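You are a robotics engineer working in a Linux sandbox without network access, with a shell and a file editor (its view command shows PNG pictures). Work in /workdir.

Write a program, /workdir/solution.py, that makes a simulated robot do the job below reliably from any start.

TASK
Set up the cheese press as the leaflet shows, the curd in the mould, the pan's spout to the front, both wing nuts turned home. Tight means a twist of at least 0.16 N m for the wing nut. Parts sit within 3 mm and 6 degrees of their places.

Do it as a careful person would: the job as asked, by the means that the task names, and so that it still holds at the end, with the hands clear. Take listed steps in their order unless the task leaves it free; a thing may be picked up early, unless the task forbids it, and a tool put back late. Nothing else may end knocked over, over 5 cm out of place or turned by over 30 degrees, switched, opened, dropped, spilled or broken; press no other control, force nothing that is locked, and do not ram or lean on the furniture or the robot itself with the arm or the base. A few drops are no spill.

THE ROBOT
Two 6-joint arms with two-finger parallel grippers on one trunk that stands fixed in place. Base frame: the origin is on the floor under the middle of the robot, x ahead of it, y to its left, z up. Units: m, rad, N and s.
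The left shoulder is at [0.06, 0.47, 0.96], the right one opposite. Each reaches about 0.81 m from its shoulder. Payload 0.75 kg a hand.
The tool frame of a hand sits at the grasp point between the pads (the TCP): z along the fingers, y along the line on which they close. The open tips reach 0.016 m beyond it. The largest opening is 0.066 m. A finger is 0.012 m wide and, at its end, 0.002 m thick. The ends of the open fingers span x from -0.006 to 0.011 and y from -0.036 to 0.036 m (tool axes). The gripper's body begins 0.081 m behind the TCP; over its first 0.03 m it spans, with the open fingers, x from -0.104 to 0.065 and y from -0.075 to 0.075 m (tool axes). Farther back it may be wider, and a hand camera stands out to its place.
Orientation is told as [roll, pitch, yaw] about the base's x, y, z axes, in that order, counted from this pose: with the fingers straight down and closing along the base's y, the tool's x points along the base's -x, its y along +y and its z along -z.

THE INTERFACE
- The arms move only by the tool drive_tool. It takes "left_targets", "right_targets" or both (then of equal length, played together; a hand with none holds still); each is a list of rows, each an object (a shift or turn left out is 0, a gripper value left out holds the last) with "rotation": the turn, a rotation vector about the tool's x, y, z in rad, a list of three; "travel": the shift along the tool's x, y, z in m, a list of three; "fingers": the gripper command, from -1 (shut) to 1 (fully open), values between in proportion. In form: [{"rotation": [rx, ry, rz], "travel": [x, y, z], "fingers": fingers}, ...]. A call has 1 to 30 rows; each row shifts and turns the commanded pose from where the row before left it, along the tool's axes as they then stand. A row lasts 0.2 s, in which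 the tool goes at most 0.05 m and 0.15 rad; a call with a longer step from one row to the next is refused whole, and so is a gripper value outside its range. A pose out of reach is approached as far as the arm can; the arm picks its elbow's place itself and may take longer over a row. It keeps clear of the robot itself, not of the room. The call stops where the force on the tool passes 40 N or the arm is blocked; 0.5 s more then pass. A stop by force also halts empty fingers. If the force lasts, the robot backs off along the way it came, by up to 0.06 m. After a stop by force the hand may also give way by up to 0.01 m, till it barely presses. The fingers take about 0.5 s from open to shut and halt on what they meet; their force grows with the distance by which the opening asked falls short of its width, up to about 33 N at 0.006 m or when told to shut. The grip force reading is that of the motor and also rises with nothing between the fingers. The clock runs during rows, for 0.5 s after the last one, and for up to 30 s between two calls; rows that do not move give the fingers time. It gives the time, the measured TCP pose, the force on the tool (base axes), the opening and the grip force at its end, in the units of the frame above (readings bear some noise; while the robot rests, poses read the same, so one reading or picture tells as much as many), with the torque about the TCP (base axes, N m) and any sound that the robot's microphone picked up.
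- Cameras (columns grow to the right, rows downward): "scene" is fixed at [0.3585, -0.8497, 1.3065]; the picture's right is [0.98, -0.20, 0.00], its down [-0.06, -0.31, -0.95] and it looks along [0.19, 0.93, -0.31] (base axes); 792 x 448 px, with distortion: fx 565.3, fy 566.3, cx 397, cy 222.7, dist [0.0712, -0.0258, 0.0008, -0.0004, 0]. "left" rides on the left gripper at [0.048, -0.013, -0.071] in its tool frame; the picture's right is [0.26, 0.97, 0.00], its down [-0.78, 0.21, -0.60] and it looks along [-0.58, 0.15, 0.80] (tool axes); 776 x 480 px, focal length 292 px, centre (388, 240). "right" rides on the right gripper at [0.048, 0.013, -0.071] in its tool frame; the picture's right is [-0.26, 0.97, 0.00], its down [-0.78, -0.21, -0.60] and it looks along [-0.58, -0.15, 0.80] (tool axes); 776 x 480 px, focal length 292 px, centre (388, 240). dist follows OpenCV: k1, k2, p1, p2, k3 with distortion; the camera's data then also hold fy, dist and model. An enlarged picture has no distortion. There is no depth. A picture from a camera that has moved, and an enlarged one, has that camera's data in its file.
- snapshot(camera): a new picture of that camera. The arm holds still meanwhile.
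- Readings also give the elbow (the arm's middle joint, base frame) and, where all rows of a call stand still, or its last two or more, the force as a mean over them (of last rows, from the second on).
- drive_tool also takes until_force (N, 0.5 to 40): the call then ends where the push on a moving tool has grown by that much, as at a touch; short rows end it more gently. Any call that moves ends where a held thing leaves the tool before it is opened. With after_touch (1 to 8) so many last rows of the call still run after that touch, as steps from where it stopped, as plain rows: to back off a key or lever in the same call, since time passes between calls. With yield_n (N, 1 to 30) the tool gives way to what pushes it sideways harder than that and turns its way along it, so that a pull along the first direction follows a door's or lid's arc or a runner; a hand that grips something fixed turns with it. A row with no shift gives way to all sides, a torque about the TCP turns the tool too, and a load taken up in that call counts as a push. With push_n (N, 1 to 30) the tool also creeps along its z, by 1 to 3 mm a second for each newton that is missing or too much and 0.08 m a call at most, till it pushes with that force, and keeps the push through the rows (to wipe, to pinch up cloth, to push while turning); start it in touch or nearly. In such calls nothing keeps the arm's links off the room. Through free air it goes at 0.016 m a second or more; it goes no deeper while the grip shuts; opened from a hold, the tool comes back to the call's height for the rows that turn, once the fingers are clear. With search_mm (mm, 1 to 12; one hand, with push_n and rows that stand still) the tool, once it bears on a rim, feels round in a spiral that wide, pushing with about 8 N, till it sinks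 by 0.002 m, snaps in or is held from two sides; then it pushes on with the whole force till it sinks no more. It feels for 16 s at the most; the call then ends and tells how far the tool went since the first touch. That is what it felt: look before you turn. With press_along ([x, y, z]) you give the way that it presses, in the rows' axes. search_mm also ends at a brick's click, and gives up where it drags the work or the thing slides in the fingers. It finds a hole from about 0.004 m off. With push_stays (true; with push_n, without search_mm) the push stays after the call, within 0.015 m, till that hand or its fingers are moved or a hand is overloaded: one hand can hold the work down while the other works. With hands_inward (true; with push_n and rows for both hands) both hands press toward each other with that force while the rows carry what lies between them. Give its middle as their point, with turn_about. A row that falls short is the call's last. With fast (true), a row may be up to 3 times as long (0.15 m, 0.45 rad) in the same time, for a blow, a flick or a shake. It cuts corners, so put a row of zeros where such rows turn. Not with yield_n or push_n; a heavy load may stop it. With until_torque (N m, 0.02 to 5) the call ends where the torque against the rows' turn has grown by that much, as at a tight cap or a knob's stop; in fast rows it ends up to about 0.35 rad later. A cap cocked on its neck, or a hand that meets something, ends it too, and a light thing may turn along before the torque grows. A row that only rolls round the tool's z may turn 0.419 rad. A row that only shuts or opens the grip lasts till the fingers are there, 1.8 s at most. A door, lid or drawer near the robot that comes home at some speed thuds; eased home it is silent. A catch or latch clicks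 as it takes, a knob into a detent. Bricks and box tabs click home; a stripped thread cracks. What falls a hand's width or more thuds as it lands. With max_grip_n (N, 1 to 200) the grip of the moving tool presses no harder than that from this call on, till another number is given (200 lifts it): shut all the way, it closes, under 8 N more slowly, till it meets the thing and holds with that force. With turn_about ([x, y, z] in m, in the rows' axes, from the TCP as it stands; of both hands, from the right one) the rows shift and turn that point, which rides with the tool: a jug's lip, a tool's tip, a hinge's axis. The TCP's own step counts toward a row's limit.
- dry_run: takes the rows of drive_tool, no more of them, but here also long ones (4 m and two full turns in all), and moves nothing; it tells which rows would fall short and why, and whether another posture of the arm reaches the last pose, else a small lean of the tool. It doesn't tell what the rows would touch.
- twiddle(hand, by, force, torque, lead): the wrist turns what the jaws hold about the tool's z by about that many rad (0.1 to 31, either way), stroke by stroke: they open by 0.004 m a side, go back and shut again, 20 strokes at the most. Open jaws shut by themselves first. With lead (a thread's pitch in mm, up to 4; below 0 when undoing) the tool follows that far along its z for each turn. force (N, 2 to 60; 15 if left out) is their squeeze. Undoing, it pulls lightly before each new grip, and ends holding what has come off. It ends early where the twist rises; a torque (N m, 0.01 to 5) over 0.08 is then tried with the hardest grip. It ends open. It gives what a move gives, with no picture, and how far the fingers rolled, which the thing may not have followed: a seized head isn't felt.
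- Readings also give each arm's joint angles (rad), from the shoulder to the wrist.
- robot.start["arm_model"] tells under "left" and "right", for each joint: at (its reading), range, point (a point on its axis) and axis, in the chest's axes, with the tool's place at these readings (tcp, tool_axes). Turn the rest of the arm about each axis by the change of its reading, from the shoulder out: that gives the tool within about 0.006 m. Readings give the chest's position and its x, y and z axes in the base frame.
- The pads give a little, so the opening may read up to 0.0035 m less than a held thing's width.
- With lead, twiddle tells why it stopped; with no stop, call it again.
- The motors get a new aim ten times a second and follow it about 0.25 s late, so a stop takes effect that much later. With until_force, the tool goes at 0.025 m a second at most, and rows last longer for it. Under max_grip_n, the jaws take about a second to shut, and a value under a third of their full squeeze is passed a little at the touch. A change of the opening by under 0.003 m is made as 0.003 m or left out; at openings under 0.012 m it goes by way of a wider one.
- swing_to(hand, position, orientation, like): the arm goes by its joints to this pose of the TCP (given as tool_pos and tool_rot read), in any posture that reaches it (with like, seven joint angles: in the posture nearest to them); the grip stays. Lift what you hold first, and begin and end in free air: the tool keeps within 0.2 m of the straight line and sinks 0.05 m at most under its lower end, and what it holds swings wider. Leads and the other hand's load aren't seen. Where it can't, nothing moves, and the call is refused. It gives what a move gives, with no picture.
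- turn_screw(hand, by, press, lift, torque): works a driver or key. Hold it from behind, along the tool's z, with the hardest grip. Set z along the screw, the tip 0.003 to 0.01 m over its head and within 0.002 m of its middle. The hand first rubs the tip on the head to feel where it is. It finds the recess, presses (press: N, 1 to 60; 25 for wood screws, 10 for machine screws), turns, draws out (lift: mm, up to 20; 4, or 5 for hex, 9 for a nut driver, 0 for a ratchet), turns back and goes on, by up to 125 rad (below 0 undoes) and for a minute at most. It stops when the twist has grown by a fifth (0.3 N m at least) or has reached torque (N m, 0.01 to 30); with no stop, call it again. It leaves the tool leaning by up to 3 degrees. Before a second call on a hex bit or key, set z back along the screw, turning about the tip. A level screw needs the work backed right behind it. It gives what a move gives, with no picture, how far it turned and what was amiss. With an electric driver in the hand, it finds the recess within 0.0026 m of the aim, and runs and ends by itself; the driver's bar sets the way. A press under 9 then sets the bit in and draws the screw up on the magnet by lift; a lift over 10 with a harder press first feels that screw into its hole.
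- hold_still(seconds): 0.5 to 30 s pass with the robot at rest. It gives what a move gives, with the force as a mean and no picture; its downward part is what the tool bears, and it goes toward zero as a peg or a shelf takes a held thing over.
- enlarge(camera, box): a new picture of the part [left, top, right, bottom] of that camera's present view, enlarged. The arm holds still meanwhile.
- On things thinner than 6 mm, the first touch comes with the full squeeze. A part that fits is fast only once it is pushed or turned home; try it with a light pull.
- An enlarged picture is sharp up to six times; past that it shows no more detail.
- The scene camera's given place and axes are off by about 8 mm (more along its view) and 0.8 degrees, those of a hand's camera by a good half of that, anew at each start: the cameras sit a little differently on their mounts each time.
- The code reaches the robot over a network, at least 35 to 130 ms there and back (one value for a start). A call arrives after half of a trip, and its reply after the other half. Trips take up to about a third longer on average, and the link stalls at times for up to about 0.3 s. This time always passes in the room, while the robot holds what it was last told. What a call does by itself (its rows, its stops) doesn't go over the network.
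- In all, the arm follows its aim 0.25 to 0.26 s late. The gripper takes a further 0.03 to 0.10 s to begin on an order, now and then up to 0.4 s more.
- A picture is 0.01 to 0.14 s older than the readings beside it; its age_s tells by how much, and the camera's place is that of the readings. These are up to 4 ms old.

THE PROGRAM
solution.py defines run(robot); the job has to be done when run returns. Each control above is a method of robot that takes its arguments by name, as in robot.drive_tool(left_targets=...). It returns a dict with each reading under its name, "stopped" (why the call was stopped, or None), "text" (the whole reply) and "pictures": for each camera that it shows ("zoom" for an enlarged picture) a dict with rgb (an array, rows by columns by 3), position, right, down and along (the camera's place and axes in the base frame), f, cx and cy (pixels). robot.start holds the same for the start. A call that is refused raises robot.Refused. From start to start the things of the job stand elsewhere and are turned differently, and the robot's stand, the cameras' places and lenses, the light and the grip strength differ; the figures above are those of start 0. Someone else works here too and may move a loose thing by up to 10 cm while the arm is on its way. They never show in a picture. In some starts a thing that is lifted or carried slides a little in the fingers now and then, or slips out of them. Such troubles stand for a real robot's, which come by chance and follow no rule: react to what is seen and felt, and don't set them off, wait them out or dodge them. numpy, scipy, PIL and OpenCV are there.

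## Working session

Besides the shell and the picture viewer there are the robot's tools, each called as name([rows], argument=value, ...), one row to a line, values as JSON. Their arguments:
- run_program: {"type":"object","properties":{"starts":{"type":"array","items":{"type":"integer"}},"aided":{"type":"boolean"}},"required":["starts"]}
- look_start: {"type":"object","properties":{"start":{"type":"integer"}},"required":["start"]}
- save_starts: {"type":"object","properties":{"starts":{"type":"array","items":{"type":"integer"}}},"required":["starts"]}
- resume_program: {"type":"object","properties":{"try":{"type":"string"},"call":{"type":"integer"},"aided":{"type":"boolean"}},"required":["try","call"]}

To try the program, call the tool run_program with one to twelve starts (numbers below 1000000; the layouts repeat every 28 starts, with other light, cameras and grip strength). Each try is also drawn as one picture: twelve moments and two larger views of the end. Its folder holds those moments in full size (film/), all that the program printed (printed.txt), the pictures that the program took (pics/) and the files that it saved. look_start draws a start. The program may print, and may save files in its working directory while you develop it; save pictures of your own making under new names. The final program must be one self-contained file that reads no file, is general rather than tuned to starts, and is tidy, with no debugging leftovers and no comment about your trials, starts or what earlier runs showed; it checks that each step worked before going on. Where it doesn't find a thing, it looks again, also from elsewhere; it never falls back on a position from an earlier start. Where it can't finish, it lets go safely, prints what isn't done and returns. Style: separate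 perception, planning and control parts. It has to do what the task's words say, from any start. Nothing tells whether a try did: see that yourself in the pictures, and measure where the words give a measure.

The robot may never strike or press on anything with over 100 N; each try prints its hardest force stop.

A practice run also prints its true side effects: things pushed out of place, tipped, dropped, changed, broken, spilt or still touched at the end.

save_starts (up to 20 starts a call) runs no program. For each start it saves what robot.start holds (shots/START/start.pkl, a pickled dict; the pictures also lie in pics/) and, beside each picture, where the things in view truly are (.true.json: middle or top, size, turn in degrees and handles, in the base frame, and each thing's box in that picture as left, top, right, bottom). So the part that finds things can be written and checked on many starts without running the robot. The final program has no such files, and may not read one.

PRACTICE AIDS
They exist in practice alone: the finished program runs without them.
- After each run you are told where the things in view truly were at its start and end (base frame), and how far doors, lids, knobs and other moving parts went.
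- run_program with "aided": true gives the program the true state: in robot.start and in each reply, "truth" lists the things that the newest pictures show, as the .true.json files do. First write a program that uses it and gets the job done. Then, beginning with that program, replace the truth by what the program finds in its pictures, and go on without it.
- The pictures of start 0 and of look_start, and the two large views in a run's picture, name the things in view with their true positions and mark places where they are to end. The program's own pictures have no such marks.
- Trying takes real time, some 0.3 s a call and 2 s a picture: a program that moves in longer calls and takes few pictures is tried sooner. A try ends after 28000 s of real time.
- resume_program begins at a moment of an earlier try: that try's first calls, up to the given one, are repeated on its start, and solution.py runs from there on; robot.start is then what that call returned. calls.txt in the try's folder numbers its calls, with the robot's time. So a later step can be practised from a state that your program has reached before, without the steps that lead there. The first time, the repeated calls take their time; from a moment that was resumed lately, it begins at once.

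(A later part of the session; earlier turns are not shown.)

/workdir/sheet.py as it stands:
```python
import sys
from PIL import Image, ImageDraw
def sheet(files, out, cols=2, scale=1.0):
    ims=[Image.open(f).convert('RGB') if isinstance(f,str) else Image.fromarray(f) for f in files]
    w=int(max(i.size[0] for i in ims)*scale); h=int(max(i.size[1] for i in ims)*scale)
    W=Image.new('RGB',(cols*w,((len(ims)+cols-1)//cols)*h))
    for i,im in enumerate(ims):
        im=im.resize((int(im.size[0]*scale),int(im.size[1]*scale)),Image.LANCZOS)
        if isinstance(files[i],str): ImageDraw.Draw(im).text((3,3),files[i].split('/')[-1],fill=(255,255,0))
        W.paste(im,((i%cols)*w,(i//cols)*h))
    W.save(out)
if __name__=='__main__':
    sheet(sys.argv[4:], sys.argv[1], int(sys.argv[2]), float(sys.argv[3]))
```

```bash
cd /workdir && cat src/z_job.py && cat exp/harness.txt && cat mk.py
```

```text
# ======================================================================================
# THE JOB
# ======================================================================================

def run(robot):
    worker = Worker(robot)
    tasks = [("find the parts", worker.get_to_know),
             ("find the front of the base", worker.find_front),
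             ("slide the base within reach", worker.place_base),
             *[(f"fit the {step.kind.name}", worker.fit, step) for step in STEPS],
             *[("turn a wing nut home", worker.turn_home, step) for step in STEPS if step.kind is NUT]]
    try:
        while tasks:
            worker.persist(*tasks[0][1:])
            tasks.pop(0)
    except Exception as reason:
        print(f"Given up, because {reason}. Not done: {', '.join(task[0] for task in tasks)}.")
    else:
        print("The press is set up and both wing nuts are tight.")
    worker.withdraw()

# ---- dev harness ----
import base64 as _b64, zlib as _zl, sys as _sys, os as _os
KINDS = {k.name: k for k in (BASE, PAN, GRID, MOULD, CURD, FOLLOWER, PUSHER, BAR, SPRING, WASHER, NUT, BOARD)}
TRUE_NAME = {'base': 'press base', 'pan': 'drip pan', 'grid': 'draining grid', 'mould': 'cheese mould', 'curd': 'wrapped curd', 'follower': 'follower disc', 'pusher': 'pusher block', 'bar': 'pressure bar', 'spring': 'press spring', 'washer': 'spring washer', 'nut': 'wing nut'}
class D: robot = None; first = 0; n = 0; depth = 0; t0 = _tm.time(); worker = None; draw = True
def L(*a):
    with open('log.txt', 'a') as f: print('#%d t%.0f r%.0f' % (D.first + len(D.robot.log), D.robot.last.get('time_s', 0), _tm.time() - D.t0), ' ' * D.depth, *a, file=f)
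def pack(w):
    W = w.world
    return dict(cal=[(a.flaws, a.mount, a.told_mount) for a in w.arms], h=W.height, things=[(t.kind.name, t.pose) for t in W.things], fx=W.fixtures[0][1], front=W.front, side=W.side,
                bd=np.packbits(W.backdrop < 0), seated=[(STEPS.index(s), W.things.index(t)) for s, t in W.seated.items()])
def unpack(w, d):
    for a, c in zip(w.arms, d['cal']):
        if len(c) == 3: a.flaws, a.mount, a.told_mount = c
        else: a.flaws, a.mount = np.c_[np.zeros((6, 3)), JOINT_AXES * c[0][:, None]], c[1]
    W = w.world = World(d['h']); W.things = [Thing(KINDS[n], T) for n, T in d['things']]; W.fixtures = [(RESTS, d['fx']), (STAKES, d['fx'])]; W.front, W.side = d['front'], d['side']
    W.chart = Chart(*WORKPLACE, Survey.CELL); sh = W.chart.spots.shape[:2]; f = np.unpackbits(d['bd'])[:sh[0] * sh[1]].reshape(sh)
    W.backdrop = (distance_transform_edt(1 - f) - distance_transform_edt(f)) * W.chart.cell
    W.seated = {STEPS[i]: W.things[j] for i, j in d['seated']}
def checkpoint(tag):
    w = D.worker
    if w.world is None or w.world.backdrop is None or any(a.load for a in w.arms): return
    n = D.first + max([0] + [e['n'] for e in D.robot.log if e['name'] in ('drive_tool', 'swing_to')])
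    _pk.dump(pack(w), open('state_%d.pkl' % n, 'wb')); L('checkpoint', n, tag)
def _name(shape): return next((k.name for k in KINDS.values() if k.shape is shape), 'press' if isinstance(shape, Shape) else 'fingers')
_fit0, _seek0 = fit_pose, seek_pose
def fit_pose(*a, **k): return _logged(_fit0, *a, **k)
def seek_pose(*a, **k): return _logged(_seek0, *a, **k)
def _logged(_fit, views, shape, pose, spread, reaches, pivot=None, others=()):
    new, support = _fit(views, shape, pose, spread, reaches, pivot, others)
    caller = _sys._getframe(2).f_code.co_name
    if caller == 'seek_pose': return new, support
    if caller not in ('measure_afresh', 'calibrate_camera'):
        D.n += 1; c = place_of(pivot) if pivot is not None and caller != 'measure_load' else carry(pose, shape.centre)
        L('fit%d' % D.n, caller[8:], _name(shape), 'v%d sup %.2f' % (len(views), support), 'd', (carry(new @ invert(pose), c) - c) * 1e3, (pose[:3, :3] @ difference(pose, new)[3:] / DEG).round(1))
        if D.draw:
            v = views[-1]; im = v.rgb[..., ::-1].copy()
            for u in v.project(visible_edges(v, shape, new, others, None)[0])[0]: cv2.circle(im, (int(u[0] * 16), int(u[1] * 16)), 16, (255, 0, 255), -1, cv2.LINE_AA, 4)
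            cv2.putText(im, '%d %s %s %.2f' % (D.n, caller[8:], _name(shape), support), (5, 30), 0, 1, (0, 255, 255), 2)
            cv2.imwrite('fit%03d.jpg' % D.n, im, [cv2.IMWRITE_JPEG_QUALITY, 70])
    return new, support
def _say(x):
    if isinstance(x, Thing): return '%s%s t%d' % (x.kind.name, (x.centre * 1e3).round(), slant(x.pose) / DEG)
    if isinstance(x, Step): return 'step%d:%s' % (STEPS.index(x), x.kind.name)
    if isinstance(x, Arm): return x.side
    if isinstance(x, Insertion): return '%s %s off %s' % (x.arm.side, x.part.kind.name, (x.off_by(0).mean(0) * 1e3).round(1))
    if isinstance(x, Pull): return '<%s rod %d %s>' % (x.arm.side, x.rod * 1e3, (x.travel[:2] * 1e3).round())
    if isinstance(x, Kind): return x.name
    if isinstance(x, Visit):
        T = x.spot.pose @ x.grip.tool
        return '<%s lean %d az %d at %s c%.1f%s>' % (x.arm.side, math.copysign(180 - slant(T) / DEG, -T[2, 0]), heading(T, 1) / DEG - 90, (place_of(x.spot.pose) * 1e3).round(), x.cost, ' FINAL' if x.spot.final else ' AIR' if x.spot.giver else '')
    if isinstance(x, (list, tuple)) and len(x) < 7: return '[' + ' '.join(map(_say, x)) + ']'
    if isinstance(x, np.ndarray): return '%s y%.0f' % ((place_of(x) * 1e3).round(), heading(x) / DEG) if x.shape == (4, 4) else str(x) if x.size < 7 else ''
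    return '%.3g' % x if isinstance(x, (float, int)) else ''
def _traced(f, mark=False):
    def g(*a, **k):
        if mark: checkpoint(f.__name__ + ' ' + ' '.join(map(_say, a)))
        planning = f.__name__.startswith('plan') or f.__name__ == 'lettering'
        if not planning: L(f.__name__, *map(_say, a))
        D.depth += 1; t = _tm.time()
        try: r = f(*a, **k)
        except Trouble as e: L('!!', f.__name__, type(e).__name__, e); raise
        except Exception: L('!! CRASH', _tb.format_exc()); raise
        finally: D.depth -= 1
        if planning: L(f.__name__, '->', _say(r), '%.0fs' % (_tm.time() - t))
        return r
    return g
for _n in TRACE_METHODS:
    if hasattr(Worker, _n): setattr(Worker, _n, _traced(getattr(Worker, _n), _n in MARKS))
for _n in 'run check_seat'.split(): setattr(Insertion, _n, _traced(getattr(Insertion, _n)))
for _n in 'plan_transfer plan_workplace plan_pull plan_strokes lettering'.split(): globals()[_n] = _traced(globals()[_n])
for _n in 'run_down tighten reach'.split(): setattr(Turning, _n, _traced(getattr(Turning, _n)))
_stroke, _tswing = Turning.stroke, Turning.swing
def _tsw(s, *a, **k):
    try: _tswing(s, *a, **k)
    finally:
        if 'until_torque' in k: D.note = 'w%.1f Mz %.2f %s %s' % (s.strokes.arm.opening * 1e3, D.robot.last[s.strokes.arm.side + '_moment'][2], (D.robot.last.get('stopped') or '')[10:62].replace(' hand): the', ''), D.robot.last.get('sound') or '')
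def _st(s, *a):
    kind = 'WING' if s.by_wings() else 'hub'; r = _stroke(s, *a)
    t = min(truth(NUT), key=lambda t: norm(np.array(t['centre']) - s.nut.centre), default=None); b = truth(BASE)
    L('STROKE', kind, a[-1], '%.0f/%.0f h%.1f y%.0f' % (r[0] / DEG, r[1] / DEG, s.height * 1e3, heading(s.nut.pose) / DEG), t and b and 'TRUE z%.0f y%.0f b%.0f' % ((t['foot_top_z'][0] - b[0]['foot_top_z'][0]) * 1e3, t['yaw'], b[0]['yaw']), D.note)
    return r
Turning.stroke, Turning.swing = _st, _tsw
_settle = Arm.settle
def _s(a, tool, *r):
    n = len(D.robot.log); _settle(a, tool, *r); L('settle', len(D.robot.log) - n, (place_of(a.tool) - place_of(tool)) * 1e3)
Arm.settle = _s
def tpart(thing):
    t = min(truth(thing.kind), key=lambda t: norm(np.array(t['centre']) - thing.centre), default=None); b = truth(BASE)
    if b: D.base = b[0]
    b = getattr(D, 'base', None)
    if not t or not b: return ''
    d = (np.array(t['centre']) - b['centre']) * [1, 1, 0]; x = turn(Z, b['yaw'] * DEG)[:3, 0]
    if thing.kind in (SPRING, WASHER, NUT): d -= x * ROD_X * np.sign(d @ x)
    return 'TRUE (%.0f %.0f) z%.0f t%s y%.0f' % (d[0] * 1e3, d[1] * 1e3, (t['foot_top_z'][0] - b['foot_top_z'][0]) * 1e3, t.get('tilt'), wrap(t['yaw'] - b['yaw'], 180))
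_line = Insertion.line_up
def _l(s, aside): _line(s, aside); L('HOVER', (s.off_by(0).mean(0)[:2] * 1e3).round(1), tpart(s.part))
Insertion.line_up = _l
_feel = Arm.feel_down
def _f(a):
    t, p = D.robot.last['time_s'], place_of(a.tool); _feel(a); L('FEEL %.0fs' % (D.robot.last['time_s'] - t), ((place_of(a.tool) - p) * 1e3).round(1))
Arm.feel_down = _f
_shut = Arm.shut
def _h(a, *r, **k): _shut(a, *r, **k); L('shut -> %.1f' % (a.opening * 1e3), 'F', D.robot.last[a.side + '_force'])
Arm.shut = _h
_winit = Worker.__init__
def _wi(w, robot): _winit(w, robot); D.worker = w
Worker.__init__ = _wi
def truth(kind): return [t for t in getattr(D.robot, 'truth_now', []) if t['name'] == TRUE_NAME[kind.name]]
_final_run = globals().get('run')
def run(robot):
    D.robot = robot = Tap(robot)
    try:
        states = _pk.loads(_zl.decompress(_b64.b64decode(STATES)))
        if 'resume' in states:
            e = robot.start; _, D.first, st = min(states['resume'], key=lambda s: norm(s[0] - np.r_[e['left_tool_pos'], e['right_tool_pos'], e['time_s'] / 1000]))
            w = Worker(robot); unpack(w, st)
            for a in w.arms: a.swing(a.q)
            main(w)
        elif states:
            s = min(states, key=lambda k: norm(np.array(k) - robot.start['pictures']['scene']['position']))
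            w = Worker(robot); unpack(w, states[s])
            for a in w.arms:
                a.swing(np.r_[a.q[0], a.q[1] - 0.3, a.q[2:4], 1.9, a.q[5]]); a.go([PARKED * a.mirror])
            main(w)
        else: _final_run(robot)
    except Exception:
        print(''.join(_tb.format_exc().splitlines(True)[-8:])); L(_tb.format_exc())
    import resource; L('end', resource.getrusage(0).ru_maxrss // 1024, 'MB'); robot.save()
"""mk.py final | full | exp/x.py s1 s2 ... | exp/x.py RUN:call"""
import sys, glob, pickle, zlib, base64, os, numpy as np, json, py_compile
src=''.join(open(f).read() for f in sorted(glob.glob('/workdir/src/[a-z]_*.py')))
a=sys.argv[1:]
if a[0]!='final':
    states={}
    if len(a)>1 and ':' in a[1]:
        states=dict(resume=[])
        for x in a[1:]:
            r,c=x.split(':'); lg=pickle.load(open(f'/workdir/runs/{r}/log.pkl','rb')); first=int(open(f'/workdir/runs/{r}/log.txt').readline()[1:].split()[0]); first=first-2 if first>8 else 0
            e=next(e for e in lg if e['n']+first==int(c))
            states['resume'].append((np.r_[e['left_tool_pos'],e['right_tool_pos'],e['time_s']/1000],int(c),pickle.load(open(f'/workdir/runs/{r}/state_{c}.pkl','rb'))))
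    else:
        for s in map(int,a[1:]):
            run=('010' if s<6 else '013' if s<17 else '019')+'_start%d'%s
            h,things,fx,bd,fr,sd=pickle.load(open('/workdir/old/w%d.pkl'%s,'rb')); c=pickle.load(open(f'/workdir/runs/{run}/cal.pkl','rb'))[1]
            key=tuple(pickle.load(open(f'/workdir/shots/{s}/start.pkl','rb'))['pictures']['scene']['position'])
            states[key]=dict(cal=[c['right'],c['left']],h=h,things=things,fx=fx,front=fr,side=sd,bd=np.packbits(bd<0),seated=[])
    src+=open('/workdir/src/tap.txt').read()+"STATES = %r\n"%base64.b64encode(zlib.compress(pickle.dumps(states)))
    src+="TRACE_METHODS = 'get_to_know find_again find_front take put_down drag place_base insert fit set_aside turn_home look_round hand_over centre_curd align slide shed withdraw'.split(); MARKS = ('fit', 'place_base', 'turn_home', 'find_front', 'withdraw')\n"
    src+=open('/workdir/exp/harness.txt').read()
    if a[0]!='full': src+=open(a[0]).read()
open('/workdir/solution.py','w').write(src); py_compile.compile('/workdir/solution.py',doraise=True); print(src.count('\n'),'lines')
```

```bash
cd /workdir && cat src/m_control.py src/n_skills.py
```

```text
# ======================================================================================
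# CONTROL
# ======================================================================================

class Stopped(Trouble):
    """The robot ended a move early."""


class Arm:
    """One arm with its calibration. A posture holds the joint angles at which a flawless arm has its tool in the same place."""

    FRICTION = np.array([2.8, 2.2, 7.8, 0.8, 2.0, 1.8]) * 1e-3
    FRICTION_BY_LOAD = np.array([0, 0.67, 0, 0.3, 0.7, 0])
    FINGERS_DOWN = turn(Y, math.pi)

    def __init__(self, robot, side):
        self.robot, self.side = robot, side
        self.mirror = np.array([-1, 1, 1, -1, 1, -1] if side == "left" else [1] * 6)
        self.shoulder = np.array(robot.start["chest position"]) + [0.06, -0.47 * self.mirror[0], 0]
        self.flaws, self.mount, self.told_mount = np.zeros((6, 6)), CAMERA_MOUNT[side], CAMERA_MOUNT[side]
        self.trim, self.load, self.is_shut = np.zeros(6), None, False
        self.note(robot.start)
        self.forget_aim()

    def forget_aim(self):
        """The motors' aim is tracked from step to step; it is trusted for some calls after an absolute move."""
        self.aim, self.trusted_calls = self.reading, 0

    def note(self, reply):
        tool = shift(reply[f"{self.side}_tool_pos"]) @ self.FINGERS_DOWN
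        tool[:3, :3] = Rotation.from_euler("xyz", reply[f"{self.side}_tool_rot"]).as_matrix() @ tool[:3, :3]
        coarse = np.delete(reply[f"{self.side}_joint angles"], 2) * self.mirror
        fine = joint_angles(self.shoulder, tool)
        self.reading = fine if np.all(abs(fine - coarse) < 0.01) else coarse
        self.opening = reply[f"{self.side}_width"]

    def offsets(self, readings):
        """What has to be added to joint readings to get postures."""
        usual = (self.flaws[:, 3:] * JOINT_AXES).sum(1)
        rest = wrap(self.posture(flawed_tool_pose(self.shoulder, readings, self.flaws)) - readings - usual)
        return usual + np.where((abs(rest) < 0.3).all(-1, keepdims=True), rest, 0)

    def readings(self, postures):
        readings = postures
        for _ in range(3):
            readings = postures - self.offsets(readings)
        return readings

    @property
    def q(self):
        return self.reading + self.offsets(self.reading)

    @property
    def tool(self):
        return tool_pose(self.shoulder, self.q)

    @property
    def bodies(self):
        _, fore, _, tool = link_poses(self.shoulder, self.q)
        return [(hand_shape(self.opening), tool), (FOREARM_BODY, fore)]

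    def posture(self, tool):
        return joint_angles(self.shoulder, tool)

    def sag(self, q):
        """How far gravity pulls each joint from its aim."""
        upper, fore, wrist, tool = link_poses(self.shoulder, q)
        hand, arm = tool[..., :3, 2], fore[..., :3, 2]
        levers = [0 * hand, 2.5 * hand + 8.3 * arm + 15.3 * upper[..., :3, :3] @ unit(UPPER_ARM),
                  1.1 * hand + 8.7 * arm, 9.8 * hand, 3.8 * hand, -1.7 * tool[..., :3, 0]]
        axes = [0 * hand, upper[..., :3, 1], upper[..., :3, 1], arm, wrist[..., :3, 1], hand]
        return 1e-3 * np.stack([(np.cross(lever, -Z) * axis).sum(-1) for lever, axis in zip(levers, axes)], -1)

    def swing(self, q):
        """An absolute move through free air, after which the motors' aim is known."""
        aim = self.readings(q) - self.sag(q)
        tool = tool_pose(self.shoulder, aim)
        turned = Rotation.from_matrix((tool @ self.FINGERS_DOWN)[:3, :3]).as_euler("xyz")
        with contextlib.suppress(self.robot.Refused):
            self.note(self.robot.swing_to(hand=self.side, position=place_of(tool).tolist(), orientation=turned.tolist(),
                                          like=np.insert(aim * self.mirror, 2, 0).tolist()))
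            self.aim, self.trusted_calls = aim, 30

    def anchor(self):
        if self.trusted_calls <= 0:
            self.swing(self.q)

    def drive(self, rows, **options):
        try:
            reply = self.robot.drive_tool(**{f"{self.side}_targets": rows}, **options)
        except self.robot.Refused as refusal:
            raise Trouble(f"a move was refused: {refusal}") from refusal
        self.note(reply)
        self.trusted_calls -= 1
        return reply

    def paced(self, path, speed):
        """Postures along a path, one for each row, easing in and out."""
        tools = tool_pose(self.shoulder, path)
        steps = difference(tools[:-1], tools[1:])
        rows = np.maximum(norm(steps[:, :3], axis=1) / (0.2 * speed), norm(steps[:, 3:], axis=1) / min(0.28, 1.4 * speed))
        rows = np.r_[0, np.cumsum(np.maximum(rows, abs(np.diff(path, axis=0)).max(1) / 0.3) + 1e-9)]
        count = math.ceil(rows[-1]) + (2 if rows[-1] > 1 else 0)
        pace = np.minimum(np.minimum(np.arange(1, count + 1) / 2, np.arange(count, 0, -1) / 3), 1)
        marks = np.cumsum(pace) / pace.sum() * rows[-1]
        return np.stack([np.interp(marks, rows, column) for column in path.T], 1)

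    def aims(self, postures):
        """The aims that take the arm through postures: each joint is led by its sag and its friction."""
        last, way, ways = self.q, np.zeros(6), []
        for q in postures:
            moving = abs(q - last) > 7e-4
            way, last = np.where(moving, np.sign(q - last), way), np.where(moving, q, last)
            ways.append(way)
        sag = self.sag(postures)
        return self.readings(postures) - sag + self.trim + np.array(ways) * (self.FRICTION + self.FRICTION_BY_LOAD * abs(sag))

    def send(self, aims, fingers=None, **options):
        """Plays joint aims as rows; raises Stopped where the robot ends them early."""
        for first in range(0, len(aims), 30):
            chunk = np.concatenate([[self.aim], aims[first:first + 30]])
            tools = tool_pose(self.shoulder, chunk)
            steps = difference(tools[:-1], tools[1:])
            rows = [{"travel": step[:3].tolist(), "rotation": step[3:].tolist()} for step in steps]
            if fingers is not None:
                rows[0]["fingers"] = float(np.clip(2 * fingers / FULL_OPENING - 1, -1, 1))
            if norm(steps[:, :3], axis=1).max() > 0.049 or norm(steps[:, 3:], axis=1).max() > 0.149:
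                options["fast"] = True
            reply, self.aim = self.drive(rows, **options), chunk[-1]
            if reply["stopped"] or "out of reach" in reply["text"]:
                self.forget_aim()
                raise Stopped(f"the {self.side} arm was stopped: {reply['stopped'] or 'out of reach'}")

    def follow(self, legs, speed, rest=0, **options):
        """Goes along chains of postures, slowing down between them, and rests for some rows."""
        if np.isnan(np.concatenate(legs)).any():
            raise Trouble(f"the {self.side} arm does not reach there")
        starts = [self.q] + [leg[-1] for leg in legs]
        aims = self.aims(np.concatenate([self.paced(np.r_[[start], leg], speed) for start, leg in zip(starts, legs)]))
        self.send(np.concatenate([aims, aims[-1:].repeat(rest, 0)]), **options)

    def go(self, postures, speed=0.26):
        """Goes from posture to posture by even turns of the joints."""
        self.anchor()
        self.trim = np.zeros(6)
        self.follow([np.linspace(a, b, 12)[1:] for a, b in itertools.pairwise([self.q, *postures])], speed, rest=1)

    def glide(self, tool, speed=0.08):
        """Moves the tool along a straight line."""
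        step = difference(self.tool, tool)
        shares = np.linspace(0, 1, 2 + int(norm(step[:3]) / 0.01 + norm(step[3:]) / 0.05))[1:]
        path = self.posture(self.tool @ nudge(shares[:, None] * step))
        if not abs(np.diff(np.r_[[self.q], path], axis=0)).max() < 0.6:
            raise Trouble(f"the {self.side} arm does not reach there")
        self.follow([path], speed, rest=1)

    def settle(self, tool, tolerance=0.8 * MM):
        """Glides to a pose in free air and makes up for what the arm falls short; its height matters least."""
        for _ in range(4):
            self.glide(tool)
            self.trim += 0.4 * (self.posture(tool) - self.q).clip(-0.008, 0.008)
            if norm((place_of(self.tool) - place_of(tool)) * [1, 1, 0.6]) < tolerance:
                break

    def feel_down(self):
        """Feels round in a spiral until the held thing sinks, and presses it on down."""
        lower = self.aim + self.posture(shift(-MM * Z) @ self.tool) - self.q
        down = unit(difference(*tool_pose(self.shoulder, np.array([self.aim, lower])))[:3])
        self.drive([{"travel": [0, 0, 0]}] * 3, push_n=3, search_mm=5, press_along=down.tolist())
        self.forget_aim()
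        self.anchor()

    def relax(self):
        """Stops pulling or pushing."""
        self.send((self.reading - self.sag(self.q))[None].repeat(2, 0))

    def open(self, opening):
        self.load, self.is_shut = None, False
        self.send(self.aim[None], opening)

    def shut(self, force=200, rest=0):
        self.is_shut = True
        self.send(self.aim[None].repeat(1 + rest, 0), 0, max_grip_n=force)

    def grips(self, width):
        """Whether the opening is that of a thing so wide, which may give a little."""
        return max(0.25 * MM, 0.85 * width - 4 * MM) < self.opening < width + 5 * MM

    def snapshot(self):
        return Shot(self.robot.snapshot(camera=self.side)["pictures"][self.side], self)

    def close_up(self, points, margin=1.15):
        """An enlarged picture round the given points."""
        pixels = blank_view(self.tool @ self.mount).project(points)[0].clip(0, PICTURE_SIZE)
        size = PICTURE_SIZE * np.clip((np.ptp(pixels, axis=0) / PICTURE_SIZE).max() * margin + 0.04, 1 / 6, 1)
        corner = ((pixels.min(0) + pixels.max(0) - size) / 2).clip(0, PICTURE_SIZE - size)
        window = np.r_[corner, corner + size].round().astype(int).tolist()
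        return Shot(self.robot.enlarge(camera=self.side, box=window)["pictures"]["zoom"], self)


# ---- Skills -----------------------------------------------------------------------------

class Lost(Trouble):
    """A thing is not where it was thought to be."""

    def __init__(self, thing):
        super().__init__(f"the {thing.kind.name} was lost from sight")
        self.thing = thing


class Worker:
    """Both arms and what they know."""

    LOOKOUTS = np.array([[0.29, 0.34, 0.75, 0.74, 1.63, 1.43], [0.7, -0.11, 1.35, 0.41, 1.23, 2.07],
                         [-0.31, 0.15, 1.0, 0.23, 1.41, 2.77], [-0.34, -0.53, 1.69, 0.67, 1.55, 1.22],
                         [0.75, -0.15, 1.2, 0, 1.95, 0], [1.14, -0.03, 1.29, -0.7, 1.4, -2.69],
                         [0.77, 0.13, 1.08, -0.45, 1.31, -2.56], [0.22, 0.3, 0.82, -0.93, 1.91, -2.85]])

    def __init__(self, robot):
        self.arms = [Arm(robot, "right"), Arm(robot, "left")]
        self.world, self.lost = None, []

    # Getting about

    def other(self, arm):
        return self.arms[1 - self.arms.index(arm)]

    def room(self, arm=None):
        """What is in the way of an arm: the other arm and all things but its own load."""
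        others = [self.other(arm)] if arm else [holder for holder in self.arms if holder.load]
        return Room(self.world, self.arms, [arm.load.thing] if arm and arm.load else [],
                    [body for other in others for body in other.bodies])

    def go(self, arm, goal):
        if np.isnan(goal).any():
            raise Trouble(f"the {arm.side} arm does not reach there")
        if abs(arm.q - goal).max() > 0.03:
            arm.go(plan_path(self.room(arm), arm, goal))

    def park(self, arm):
        self.go(arm, PARKED * arm.mirror)

    def travel(self, arm, goal, opening=None):
        """Clears the other arm away and goes to a posture, with the fingers as narrow as may be."""
        if not self.other(arm).load:
            self.park(self.other(arm))
        if opening and opening < arm.opening - 3 * MM:
            if self.room(arm).crowding(arm, arm.q, travel_probe(opening)) > 1:
                self.park(arm)
            arm.open(opening)
        self.go(arm, goal)
        if opening and opening > arm.opening + 3 * MM:
            arm.open(opening)

    def look_at(self, points, direction, distance):
        arm, posture = plan_view(self.room(), self.arms, points, direction, distance)
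        self.travel(arm, posture, FULL_OPENING)
        return arm.close_up(points)

    # Finding things

    def look_round(self):
        """Pictures of the whole workplace from high above it."""
        shots = []
        for arm in self.arms:
            for posture in self.LOOKOUTS * arm.mirror:
                if self.world and self.world.backdrop is not None:
                    self.travel(arm, posture, FULL_OPENING)
                else:
                    arm.go([posture])
                shots.append(arm.snapshot())
            arm.go([PARKED * arm.mirror])
        return shots

    def look_over(self, point):
        """Pictures of the surroundings of a point from three sides."""
        ring = [*point[:2], self.world.height + 0.04] + 0.1 * turn(Z, circle(8))[:, :3, 0]
        return [self.look_at(ring, np.array(direction), 0.24) for direction in ([-0.6, 0, 1], [0, -0.5, 1], [0, 0.5, 1])]

    def find(self, world, kind, survey, *bounds):
        """A thing of a kind that a world lacks, or None; a doubtful find gets a close look."""
        for thing, support in search(world, survey, kind, *bounds):
            if support < SURE and world.backdrop is not None:
                with contextlib.suppress(NoWay):
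                    shots = [self.look_at(thing.corners, np.array([-0.4, side, 1]), 0.14) for side in (-0.4, 0.4)]
                    thing.pose, support = fit_pose(shots, *thing.body, doubt(5, 2, 5, 10), narrowing(8), others=world.bodies())
            if support > SEEN + 0.05:
                return Thing(kind, levelled(thing.pose) if kind in (BASE, BOARD) else thing.pose)
        return None

    def add(self, kind, survey):
        """Adds one more thing to the world; if need be it looks round again."""
        world = self.world
        thing = self.find(world, kind, survey) or self.find(world, kind, Survey(self.look_round(), world.height))
        if not thing:
            raise Trouble(f"no {kind.name} to be seen")
        world.things.append(thing)

    def get_to_know(self):
        """Calibrates the arms and finds all things."""
        for arm in self.arms:
            arm.swing(np.r_[arm.q[0], arm.q[1] - 0.3, arm.q[2:4], 1.9, arm.q[5]])
        shots = self.look_round()
        for arm in self.arms:
            calibrate_camera(arm, [shot for shot in shots if shot.arm is arm])
        height = calibrate_joints(self.arms, shots)
        self.world, survey = World(height), Survey(shots, height)
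        for kind in (BOARD, BOARD, BASE):
            self.add(kind, survey)
        self.world.chart_fixtures(survey)
        self.world.chart_counter(survey)
        for kind in (GRID, FOLLOWER, PAN, CURD, BAR, MOULD, NUT, NUT, PUSHER, WASHER, WASHER, SPRING, SPRING):
< truncated lines 315-335 >
...ase, scores = self.world.base, {}
        for side in sorted((-1, 1), key=lambda side: side * base.pose[0, 1]):
            face = carry(base.pose, [(x, side * 0.081, 0.014) for x in np.linspace(-0.1, 0.1, 9)])
            with contextlib.suppress(NoWay):
                shot = self.look_at(np.r_[face, face + 0.03 * Z], side * base.pose[:3, 1] + 0.8 * Z, 0.2)
                if not measure_press(self.world, [shot], doubt(4, 1, 0, 2), 8):
                    raise Lost(base)
                scores[side] = lettering(shot, base, side)
                if not 2.5 < scores[side] < 8:
                    break
        if not scores:
            raise NoWay("no place to look at the base from")
        side = max(scores, key=scores.get)
        if (side > 0) == (scores[side] > 2.5):
            base.pose = base.pose @ turn(Z, math.pi)

    # Taking and putting down

    def sight(self, arm, thing, spread, reach, earlier=()):
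        """Measures a thing before the hand; a seated part goes with the whole press."""
        shots = [*earlier, arm.close_up(thing.corners, 1.6)]
        if thing in self.world.stack:
            if not measure_press(self.world, shots, doubt(1.5, 0.7, 0, 0.8), min(reach, 5)):
                raise Lost(self.world.base)
        elif not measure_thing(self.world, shots, thing, spread, reach):
            raise Lost(thing)

    def side_view(self, arm, thing, tool, opening):
        """A picture of a thing from beside a tool pose, if the hand gets there."""
        posture = plan_side_step(self.room(arm), arm, tool, opening)
        if posture is not None:
            with contextlib.suppress(NoWay):
                self.travel(arm, posture, opening)
                return [arm.close_up(thing.corners, 1.6)]
        return []

    def grasp(self, thing, visit):
        """Grips a thing, unless it lies so differently that the plan has to be made anew.

        Finger tips that graze the ground stick to it, so they are lined up a little higher. If they
        then catch on what the thing lies on, they go up a little.
        """
        arm, grip, planned = visit.arm, visit.grip, thing.corners
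        squared = HOME if visit.spot.giver else invert(thing.pose) @ visit.spot.pose

        def tool(back=0.0):
            return thing.pose @ squared @ grip.tool @ shift(-back * Z)

        earlier = self.side_view(arm, thing, tool(APPROACH), grip.opening) if thing.kind is SPRING else []
        self.travel(arm, arm.posture(tool(APPROACH)), grip.opening)
        self.sight(arm, thing, doubt(4, 1.5, 4, 8), 10, earlier)
        if norm(thing.corners - planned, axis=1).max() > 0.012:
            return False
        arm.glide(tool(0.018))
        self.sight(arm, thing, doubt(1, 0.7, 2, 3), 3)
        grazing = Room(self.world, [], [thing]).distance(carry(tool(), hand_probe(grip.opening).points)).min() < 2 * MM
        arm.settle(shift(grazing * 2.5 * MM * Z) @ tool(), 1.2 * MM)
        if grazing:
            arm.glide(tool())
            arm.shut(GENTLE_GRIP, rest=5)
            if arm.opening > grip.width + 5 * MM:
                arm.open(grip.opening)
                arm.glide(shift(1.5 * MM * Z) @ tool())
        if thing.kind is CURD:
            arm.shut(GENTLE_GRIP, rest=5)
        else:
            arm.shut()
        if not arm.grips(grip.width):
            self.let_go(arm, grip.opening)
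            raise Lost(thing)
        turned, unturned = [shift(-carry(held, place_of(grip.tool))[1] * Y) @ held
                            for held in invert(arm.tool) @ thing.pose @ np.array([squared, HOME])]
        arm.load = Load(thing, turned, grip.width, *[] if np.allclose(squared, HOME) else [unturned, 1])
        return True

    def take(self, thing, visit):
        arm = visit.arm
        if self.grasp(thing, visit):
            giver = self.other(arm)
            if giver.load:
                self.let_go(giver, giver.load.width + FINGER_PLAY)
                self.park(giver)
            arm.glide(shift(visit.spot.rise * Z) @ arm.tool)
            self.check_load(arm)

    def check_load(self, arm, shot=None):
        """Measures how the held thing sits in the fingers; a spring can only be felt."""
        load, thing = arm.load, arm.load.thing
        thing.pose = arm.tool @ load.pose
        if not arm.grips(load.width):
            raise Lost(thing)
        around = [part.body for part in self.world.stack if part is not thing]
        if thing.kind is not SPRING and not measure_load((shot or arm.close_up(thing.corners)).behind(*around), load):
            raise Lost(thing)
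        thing.pose = arm.tool @ load.pose

    def let_go(self, arm, opening):
        arm.open(opening)
        arm.glide(arm.tool @ shift(-APPROACH * Z))

    def put_down(self, visit):
        arm, load = visit.arm, visit.arm.load
        thing, pose = load.thing, visit.spot.pose @ visit.grip.tool @ load.pose
        self.travel(arm, arm.posture(shift(visit.spot.rise * Z) @ pose @ invert(load.pose)))
        if thing not in self.lost:
            self.check_load(arm)
        arm.settle(shift(6 * MM * Z) @ pose @ invert(load.pose), 1.5 * MM)
        arm.glide(shift(-0.5 * MM * Z) @ pose @ invert(load.pose), 0.03)
        thing.pose = pose
        self.let_go(arm, visit.grip.opening)
        self.sight(arm, thing, doubt(3, 1, 4, 6), 8)

    def hand_over(self, giving, taking):
        giver, load = giving.arm, giving.arm.load
        giver.load = Load(load.thing, invert(giving.grip.tool), load.width)
        self.travel(giver, giver.posture(giving.spot.pose @ giving.grip.tool))
        self.check_load(giver)
        self.take(load.thing, taking)

    def bring(self, thing, goals, rise=0.03):
        """Takes a thing, by way of other places if need be; returns the visit that puts it at a goal."""
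        for _ in range(12):
            sunk = 0.5 * MM - Room(self.world, [], [thing]).distance(thing.corners).min()
            thing.pose = shift(np.clip(sunk, 0, 3 * MM) * Z) @ thing.pose
            try:
                visits = plan_transfer(self.world, self.arms, thing, goals, rise)
            except NoWay:
                for arm in self.arms:
                    if arm.load:
                        self.shed(arm)
                raise
            if not visits[0].arm.load:
                self.take(thing, visits[0])
            elif visits[0].spot in goals:
                return visits[0]
            elif visits[0].spot.giver:
                self.hand_over(*visits[:2])
            else:
                self.put_down(visits[0])
                rise = 0.03
        raise Trouble(f"the {thing.kind.name} could not be taken")

    def set_aside(self, thing, keep_out=()):
        spots = stagings(self.world, thing, keep_out)
        self.put_down(self.bring(thing, [Spot(spot.pose, cost=spot.cost, final=True) for spot in spots[:300]]))

    def shed(self, arm):
        """Lays down a thing that is held too crookedly for any plan, and lets it tip into a pose of its own."""
        thing, held = arm.load.thing, shift(-place_of(arm.load.pose)) @ arm.load.pose
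        spots = stagings(self.world, thing, rests=[*leaning(0, np.arange(-30, 61, 30) * DEG) @ held])
        goals = [Spot(shift(2 * MM * Z) @ spot.pose, cost=spot.cost, final=True) for spot in spots[:400]]
        self.put_down(plan_transfer(self.world, self.arms, thing, goals)[0])
        raise Lost(thing)

    # Moving the base

    def drag(self, pull):
        arm, world = pull.arm, self.world
        self.travel(arm, arm.posture(world.base.pose @ pull.grip @ shift(-APPROACH * Z)), ROD_OPENING)
        if not measure_press(world, [arm.snapshot()], doubt(4, 1, 0, 2), 8):
            raise Lost(world.base)
        arm.settle(world.base.pose @ pull.grip, 1.5 * MM)
        arm.shut()
        start = arm.tool
        arm.glide(shift(pull.travel + DRAG_LAG * unit(pull.travel)) @ start, 0.04)
        arm.relax()
        world.move_press(dragged(world.base.pose, pull.rod, (place_of(arm.tool) - place_of(start))[None] * [1, 1, 0])[0, -1])
        self.let_go(arm, ROD_OPENING)
        if not measure_press(world, [arm.snapshot()], doubt(4, 1, 0, 5), 14):
            raise Lost(world.base)

    def place_base(self):
        """Clears the way and slides the base to where the arms can work on it."""
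        world = self.world
        for _ in range(3):
            goal = plan_workplace(world, self.arms)
            if misplacement(world.base.pose, goal) < 0.012:
                return
            way = swept_by_base(world.base.pose, goal)
            for thing in world.things:
                if thing.kind not in (BASE, BOARD) and min(Placed(*body).distance(thing.corners).min() for body in way) < 0:
                    self.set_aside(thing, way)
            for _ in range(12):
                if misplacement(world.base.pose, goal) < 0.012:
                    return
                pull = plan_pull(world, self.arms, goal)
                if not pull:
                    break
                self.drag(pull)

    # Seating a part

    def look_into_press(self, *parts):
        """Measures the press and some of its parts from above."""
        world = self.world
        top = (parts or world.stack[-1:])[0].corners * [1, 1, 0] + max(other.corners[:, 2].max() for other in world.press[1:]) * Z
        shot = self.look_at(np.r_[top, carry(world.base.pose, PLINTH.corners * [0.7, 0.7, 0] + 0.028 * Z)], Z, 0.24)
        if not measure_press(world, [shot], doubt(2, 0.7, 0, 1), 8):
            raise Lost(world.base)
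        for part in parts:
            measure_thing(world, [shot], part, doubt(2.5, 0, 0, 0), 7, FAINT)
        return shot

    def slide(self, part, move, overshoot=0 * Z):
        """Tries to move a seated part on its seat with one grip."""
        base = self.world.base
        goal = invert(base.pose) @ move @ part.pose
        with contextlib.suppress(NoWay, Lost):
            visit, *others = plan_transfer(self.world, self.arms, part, [Spot(base.pose @ goal, 0, final=True)], 0)
            if len(others) == 1 and self.grasp(part, visit):
                arm, part.pose = visit.arm, base.pose @ goal
                arm.glide(shift(overshoot) @ part.pose @ invert(arm.load.pose), 0.02)
                arm.settle(part.pose @ invert(arm.load.pose))
                self.let_go(arm, visit.grip.opening)

    def align(self, step):
        """Sees to it that a seated part is in the middle of the press, with its spout or tab as on the leaflet."""
        world, part = self.world, self.world.seated[step]
        for _ in range(4):
            shot = self.look_into_press(part, *world.press[3:4])
            if not measure_thing(world, [shot], part, doubt(1, 0, 0, 3), 4, FAINT):
                break
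            if part.kind is PAN:
                part.pose = best_heading([shot], *part.body, circle(240), world.hiding([shot], [part]))
            seat = world.base.pose @ step.seat
            off = difference(seat, part.pose) * [1, 1, 0, 0, 0, part.kind.period > 0]
            if norm(off[:2]) < 2 * MM and abs(off[5]) < 3.5 * DEG:
                return
            if abs(off[5]) > 30 * DEG:
                break
            self.slide(part, seat @ invert(seat @ nudge(off)))
        del world.seated[step]
        raise Trouble(f"the {step.kind.name} does not sit right")

    def centre_curd(self):
        """Pushes the curd to the middle with the mould, which has a little play."""
        world = self.world
        curd, mould = world.part(CURD), world.part(MOULD)
        for _ in range(3):
            self.look_into_press(mould, curd)
            places = np.array([place_of(part.pose) for part in (world.base, mould, curd)]) * [1, 1, 0]
            if cdist(places, places).max() < 2.4 * MM:
                return
            off = places[2] - places[:2]
            self.slide(mould, shift(places[0] - places[1]), -6 * MM * unit(off.sum(0)) * (norm(off, axis=1).max() > 1.5 * MM))
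            curd.pose = shift(-0.6 * off[0]) @ curd.pose

    def fit(self, step):
        world, seat = self.world, step.place(self.world)
        for attempt in itertools.count():
            if step in world.seated:
                break
            if attempt == 4:
                raise Trouble(f"the {step.kind.name} keeps sliding in the fingers")
            thing = min((thing for thing in world.all(step.kind) if thing not in world.press),
                        key=lambda thing: norm(thing.centre - place_of(seat)) - any(
                            arm.load and arm.load.thing is thing for arm in self.arms))
            above = place_of(seat)[2] + (step.entry + 16 - step.height) * MM - thing.corners[:, 2].min()
            on_guide = norm((thing.centre - carry(seat, step.kind.shape.centre))[:2]) < 0.02
            rise = 0.03 if not on_guide else 0 if step.kind is BAR else max(0.03, above)
            Insertion(self, step, self.bring(thing, step.goals(seat), rise)).run()
        if step.kind in (PAN, GRID, PUSHER):
            self.align(step)
        elif step.kind is CURD:
            self.centre_curd()

    def turn_home(self, step):
        Turning(self, step).run()

    # Mishaps

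    def recover(self):
        """Gets the hands free and finds what was lost."""
        for arm in self.arms:
            thing = arm.load and arm.load.thing
            if thing and not arm.grips(arm.load.width):
                self.lost += [thing] * (thing not in self.lost)
                thing.pose = arm.tool @ arm.load.pose
                arm.open(arm.load.width + FINGER_PLAY)
            elif arm.is_shut and (not thing or thing in self.world.stack):
                arm.open(arm.opening + FINGER_PLAY if thing else FULL_OPENING)
            elif thing and self.lost:
                self.set_aside(thing)
        while self.lost:
            self.find_again(self.lost[-1])
            self.lost.pop()

    def persist(self, task, *arguments):
        """Does a task; after a mishap it sorts things out and tries again, as long as there is hope."""
        patience = 12
        while True:
            try:
                self.recover()
                return task(*arguments)
            except Trouble as trouble:
                if isinstance(trouble, Lost) and trouble.thing not in self.lost:
                    self.lost.append(trouble.thing)
                patience -= 2 if isinstance(trouble, (Lost, Stopped)) else 3
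                if patience <= 0:
                    raise

    def withdraw(self):
        """Lays down what is still held and draws both arms back."""
        self.lost = []
        for arm in self.arms:
            with contextlib.suppress(Trouble):
                self.recover()
                if arm.load:
                    self.persist(self.set_aside, arm.load.thing)
        for arm in self.arms:
            with contextlib.suppress(Trouble):
                if self.world and self.world.backdrop is not None:
                    self.park(arm)
```

```bash
cd /workdir && cat t115.py; cat dev.py; sed -n 1,60p t82.py
```

```text
import os; os.environ['OMP_NUM_THREADS']='1'; os.environ['OPENBLAS_NUM_THREADS']='1'
exec(open('dev.py').read()); cv2.setNumThreads(1)
run,a,b,kind=sys.argv[1],int(sys.argv[2]),int(sys.argv[3]),KINDS[sys.argv[4]]
R=Replay(run,a); W=R.world
shots=[R.shot(e['n']+R.first) for e in R.log if e['name'] in('enlarge','snapshot') and a<=e['n']+R.first<=b]
th=min(W.all(kind),key=lambda t:norm(t.centre[:2]-np.array(eval(sys.argv[5])))); print(th.centre, len(shots))
W.seated={s:p for s,p in W.seated.items() if p is not th}
print([(t['centre'],t.get('tilt'),t.get('yaw')) for t in shots[0].truth or [] if KIND.get(t['name'])==kind.name])
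S=Survey(shots,W.height); t0=time.time()
for t,s in search(W.without(th),S,kind,None,ALL_FLOORS):
    print((t.centre*1e3).round(),'tilt %.0f yaw %.0f sup %.2f'%(slant(t.pose)/DEG,heading(t.pose)/DEG,s),'%.0fs'%(time.time()-t0))
    if s>SURE:
        th.pose=t.pose; step=next(s for s in STEPS if s.kind is kind and s not in W.seated)
        for a in R.arms: a.reading=PARKED*a.mirror
        th.pose=shift(np.clip(0.5*MM-Room(W,[],[th]).distance(th.corners).min(),0,3*MM)*Z)@th.pose
        try: V=plan_transfer(W,R.arms,th,step.goals(step.place(W))); print([(v.arm.side,(place_of(v.spot.pose)*1e3).round(),v.grip.width,round(float(v.cost),1)) for v in V],'%.0fs'%(time.time()-t0))
        except NoWay as e: print(e)
        break
import json, glob, pickle, os, sys, time
from PIL import Image
for _f in sorted(glob.glob('/workdir/src/[a-z]_*.py')): exec(compile(open(_f).read(), _f, 'exec'))
np.set_printoptions(precision=2,suppress=True,linewidth=200)
from sheet import sheet
def picture(f):
    c=json.load(open(f.replace('.png','.json')))
    c={k:(np.array(v) if isinstance(v,list) else v) for k,v in c.items()}
    c['rgb']=np.array(Image.open(f).convert('RGB')); return c
def rawpose(c):
    T=shift(c['position']); u,s,vt=np.linalg.svd(np.stack([c['right'],c['down'],c['along']],1)); T[:3,:3]=u@vt; return T
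def draw(view,bodies,scale=1,crop=None,step=None,col=(255,0,255),others=()):
    im=cv2.resize(view.rgb,None,fx=scale,fy=scale,interpolation=cv2.INTER_CUBIC)
    for i,(s,T) in enumerate(bodies):
        P,_=visible_edges(view,s,T,[b for j,b in enumerate(bodies) if j!=i]+list(others),step or s.radius/30)
        for u in (view.project(P)[0]+.5)*scale-.5: cv2.circle(im,(int(u[0]*16),int(u[1]*16)),12,col,-1,cv2.LINE_AA,4)
    if crop is not None:
        x0,y0,x1,y1=(np.array(crop)*scale).astype(int); im=im[max(0,y0):y1,max(0,x0):x1]
    return im
def measure(make,par,views,poses,spread,reaches=(2,1,.6,.4,.4,.4),fixed=(),sig=3.0,tool_fit=True):
    """fit shape parameters (mm) and one pose per view"""
    par=dict(par); names=[k for k in par if k not in fixed]; poses=[p.copy() for p in poses]; p0=dict(par); tot=np.zeros((len(views),6))
    for reach in reaches:
        rows=[];nv=len(views)
        for i,v in enumerate(views):
            s=(make(i,**par)); T=poses[i]; eye=carry(invert(T),v.eye); step=s.radius/50
            P,D=s.edges(eye,step); Pw=carry(T,P); m=v.shows(Pw,[(s,T)]); piv=shift(carry(T,s.centre))
            tr=trace_edges(v,Pw[m],D[m]@T[:3,:3].T,piv,reach*MM)
            G=np.zeros((m.sum(),len(names)+6*nv)); G[:,len(names)+6*i:len(names)+6*i+6]=tr.gain
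            for j,k in enumerate(names):
                for e in (1e-3,-1e-3,1e-4):
                    P2=make(i,**{**par,k:par[k]+e}).edges(eye,step)[0]
                    if P2.shape==P.shape and abs(P2-P).max()<1e-4: G[:,j]=(((P2-P)[m]@T[:3,:3].T)*tr.gain[:,:3]).sum(1)/e; break
                else: print('no jac',k)
            tr.gain=G; rows.append(vars(tr).values())
        tr=EdgeTrace(*joined(rows)); sp=np.r_[[sig]*len(names),np.tile(spread,nv)]; st=np.zeros(len(sp))
        cur=np.r_[[par[k]-p0[k] for k in names],tot.ravel()]
        for tol in (3,2.5,2,1.5,1.2):
            o,t=matched_edges(tr,st,tol); W=tr.gain.T*t*.3
            H=W@tr.gain+np.diag(sp**-2.); st=np.linalg.solve(H,W@o-cur/sp**2)
        for j,k in enumerate(names): par[k]+=st[j]
        for i in range(nv):
            piv=shift(carry(poses[i],make(i,**par).centre)); d=st[len(names)+6*i:][:6]; tot[i]+=d; poses[i]=piv@nudge(d)@invert(piv)@poses[i]
    sd=np.sqrt(np.diag(np.linalg.inv(H)))
    print(' '.join(f'{k}={par[k]:.2f}({sd[j]:.2f})' for j,k in enumerate(names)),'support %.2f'%t.mean())
    return par,poses
class FakeRobot:
    def __init__(s,start): s.start=pickle.load(open(f'/workdir/shots/{start%28}/start.pkl','rb'))
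def truth_of(start): return json.load(open(f'/workdir/shots/{start%28}/pics/000_scene.true.json'))['things']
def load_survey(run,n=16,cal=True):
    start=int(run.split('start')[-1]); rb=FakeRobot(start); arms={s:Arm(rb,s) for s in ('right','left')}
    fs=[f for f in sorted(glob.glob(f'/workdir/runs/{run}/pics/*.png')) if not f.split('/')[-1].startswith('000') and f[:-4].endswith(('left','right'))][:n]
    shots=[Shot(picture(f),arms[f[:-4].split('_')[-1]]) for f in fs]
    cf=f'/workdir/runs/{run}/cal.pkl'; h=None
    if cal:
        if not os.path.exists(cf):
            for a in arms.values(): calibrate_camera(a,[s for s in shots if s.arm is a])
            for s in shots: s.calibrate()
            h=calibrate_joints(list(arms.values()),shots)[0]
            pickle.dump((h,{k:(a.offsets,a.mount) for k,a in arms.items()}),open(cf,'wb'))
        h,c=pickle.load(open(cf,'rb'))
        for k,a in arms.items(): a.flaws,a.mount=np.c_[np.zeros((6,3)),JOINT_AXES*c[k][0][:,None]],c[k][1]
        for s in shots: s.calibrate()
    return arms,shots,h
def true_pose(t,height=None):
    """pose with origin at the foot, for upright things"""
    return shift([*t['centre'][:2],t['foot_top_z'][0]])@turn(Z,t['yaw']*DEG)
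def measure_shared(make,par,groups,spread,reaches=(2,1,.6,.4,.4,.4),fixed=(),sig=3.0,jit=(3e-4,3e-4,3e-4,1e-3,1e-3,1e-3)):
    """groups: [(views,pose)]; one pose for each group"""
    par=dict(par); names=[k for k in par if k not in fixed]; poses=[g[1].copy() for g in groups]; p0=dict(par); nv=len(groups); tot=np.zeros((nv,6))
    for reach in reaches:
        rows=[]; s=make(**par); step=s.radius/40
        for i,(views,_) in enumerate(groups):
          for v in views:
            T=poses[i]; eye=carry(invert(T),v.eye)
            P,D=s.edges(eye,step); Pw=carry(T,P); m=v.shows(Pw,[(s,T)]); piv=shift(carry(T,s.centre))
            if m.sum()<10: continue
            tr=trace_edges(v,Pw[m],D[m]@T[:3,:3].T,piv,reach*MM)
            G=np.zeros((m.sum(),len(names)+6*nv)); G[:,len(names)+6*i:len(names)+6*i+6]=tr.gain
            for j,k in enumerate(names):
                for e in (1e-3,-1e-3,1e-4):
                    P2=make(**{**par,k:par[k]+e}).edges(eye,step)[0]
                    if P2.shape==P.shape and abs(P2-P).max()<1e-4: G[:,j]=(((P2-P)[m]@T[:3,:3].T)*tr.gain[:,:3]).sum(1)/e; break
            tr.gain=G; rows.append(vars(tr).values())
        tr=EdgeTrace(*joined(rows)); sp=np.r_[[sig]*len(names),np.tile(spread,nv)]; st=np.zeros(len(sp))
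        cur=np.r_[[par[k]-p0[k] for k in names],tot.ravel()]
        for tol in (3,2.5,2,1.5,1.2):
            o,t=matched_edges(tr,st,tol); W=tr.gain.T*t*.3
            H=W@tr.gain+np.diag(sp**-2.); st=np.linalg.solve(H,W@o-cur/sp**2)
        for j,k in enumerate(names): par[k]+=st[j]
        for i in range(nv):
            piv=shift(carry(poses[i],s.centre)); d=st[len(names)+6*i:][:6]; tot[i]+=d; poses[i]=piv@nudge(d)@invert(piv)@poses[i]
    sd=np.sqrt(np.diag(np.linalg.inv(H)))
    print(' '.join(f'{k}={par[k]:.2f}({sd[j]:.2f})' for j,k in enumerate(names)),'support %.2f'%t.mean())
    return par,poses
KIND={'press base':'base','drip pan':'pan','draining grid':'grid','cheese mould':'mould','wrapped curd':'curd','follower disc':'follower','pusher block':'pusher','pressure bar':'bar','press spring':'spring','spring washer':'washer','wing nut':'nut','press parts board':'board','dairy board':'board'}
def survey_run(s): return ('010' if s<6 else '013' if s<17 else '019')+'_start%d'%s
def all_truth(s):
    T={}
    for c in ('scene','left','right'):
        f=f'/workdir/shots/{s%28}/pics/000_{c}.true.json'
        if os.path.exists(f):
            for t in json.load(open(f))['things']:
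                if t['name'] in KIND: T[(t['name'],tuple(t['centre']))]=t
    return list(T.values())
KINDS={k.name:k for k in (BASE,PAN,GRID,MOULD,CURD,FOLLOWER,PUSHER,BAR,SPRING,WASHER,NUT,BOARD)}
SHAPES={n:k.shape for n,k in KINDS.items()}

def load_world(s):
    h,things,fx,bd,fr,sd=pickle.load(open('/workdir/old/w%d.pkl'%s,'rb')); W=World(h); W.things=[Thing(KINDS[n],T) for n,T in things]
    W.fixtures=[(RESTS,fx),(STAKES,fx)]; W.backdrop=bd; W.front=fr; W.side=sd; W.chart=Chart(*WORKPLACE,Survey.CELL); return W
class Replay:
    """state of a run at a call: arms at the logged readings, world of the last checkpoint"""
    def __init__(s,run,call):
        s.run=run; s.log=pickle.load(open(f"/workdir/runs/{run}/log.pkl","rb")); start=int(run.split('start')[-1])
        n=max(k for k in (int(f.split('_')[-1][:-4]) for f in glob.glob(f'/workdir/runs/{run}/state_*.pkl')) if k<=call)
        d=pickle.load(open(f'/workdir/runs/{run}/state_{n}.pkl','rb')); rb=FakeRobot(start); s.arms=[Arm(rb,k) for k in ('right','left')]
        for a,c in zip(s.arms,d['cal']):
            if len(c)==3: a.flaws,a.mount,a.told_mount=c
            else: a.flaws,a.mount=np.c_[np.zeros((6,3)),JOINT_AXES*c[0][:,None]],c[1]
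        W=s.world=World(d['h']); W.things=[Thing(KINDS[n],T) for n,T in d['things']]; W.fixtures=[(RESTS,d['fx']),(STAKES,d['fx'])]; W.front,W.side=d['front'],d['side']
        W.chart=Chart(*WORKPLACE,Survey.CELL); sh=W.chart.spots.shape[:2]; f=np.unpackbits(d['bd'])[:sh[0]*sh[1]].reshape(sh)
        W.backdrop=(distance_transform_edt(1-f)-distance_transform_edt(f))*W.chart.cell; W.seated={STEPS[i]:W.things[j] for i,j in d['seated']}
        first=int(open(f'/workdir/runs/{run}/log.txt').readline()[1:].split()[0]); s.first=first-2 if first>8 else 0
        s.at(call)
    def at(s,call):
        for e in s.log:
            if e['n']+s.first<=call and 'left_tool_pos' in e:
                for a in s.arms: a.note(e)
    def shot(s,call):
        s.at(call); calls=[e for e in s.log if e['name'] in ('enlarge','snapshot')]
        fs=sorted((f for f in glob.glob(f'/workdir/runs/{s.run}/pics/*.png') if not f.split('/')[-1].startswith('000')),key=lambda f:int(f.split('/')[-1].split('_')[0]))[-len(calls):]
        i=next(i for i,e in enumerate(calls) if e['n']+s.first==call); e=calls[i]
        sh=Shot(picture(fs[i]),s.arms[e['kw']['camera']=='left']); sh.truth=e.get('truth'); sh.file=fs[i]; return sh
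import os; os.environ['OMP_NUM_THREADS']='1'; os.environ['OPENBLAS_NUM_THREADS']='1'
exec(open('dev.py').read()); cv2.setNumThreads(1)
import resource
for run in sys.argv[1:]:
    run=run if 'start' in run else survey_run(int(run))
    t0=time.time(); s=int(run.split('start')[1]); w=Worker(FakeRobot(s)); TT=all_truth(s)
    fs=[f for f in sorted(glob.glob(f'/workdir/runs/{run}/pics/*.png')) if not f.split('/')[-1].startswith('000') and f[:-4].endswith(('left','right'))][:16]
    n=[0]
    def lr():
        n[0]+=1
        if n[0]>1: raise Trouble('second look round')
        return [Shot(picture(f),w.arms[f[:-4].endswith('left')]) for f in fs]
    def la(*a): print('  (close look)',end=''); raise NoWay('')
    w.look_round=lr; w.look_at=la
    for a in w.arms: a.swing=lambda q: None
    try: w.get_to_know()
    except Trouble as e: print('TROUBLE',e)
    bad=[t.kind.name for t in w.world.things if not any(KIND[u['name']]==t.kind.name and norm(t.centre[:2]-u['centre'][:2])<.02 for u in TT)]
    print(run,len(w.world.things),'unmatched',bad,'front %.3f'%w.world.front,'%.0fs peak %d MB'%(time.time()-t0,resource.getrusage(0).ru_maxrss/1024),flush=True)
```

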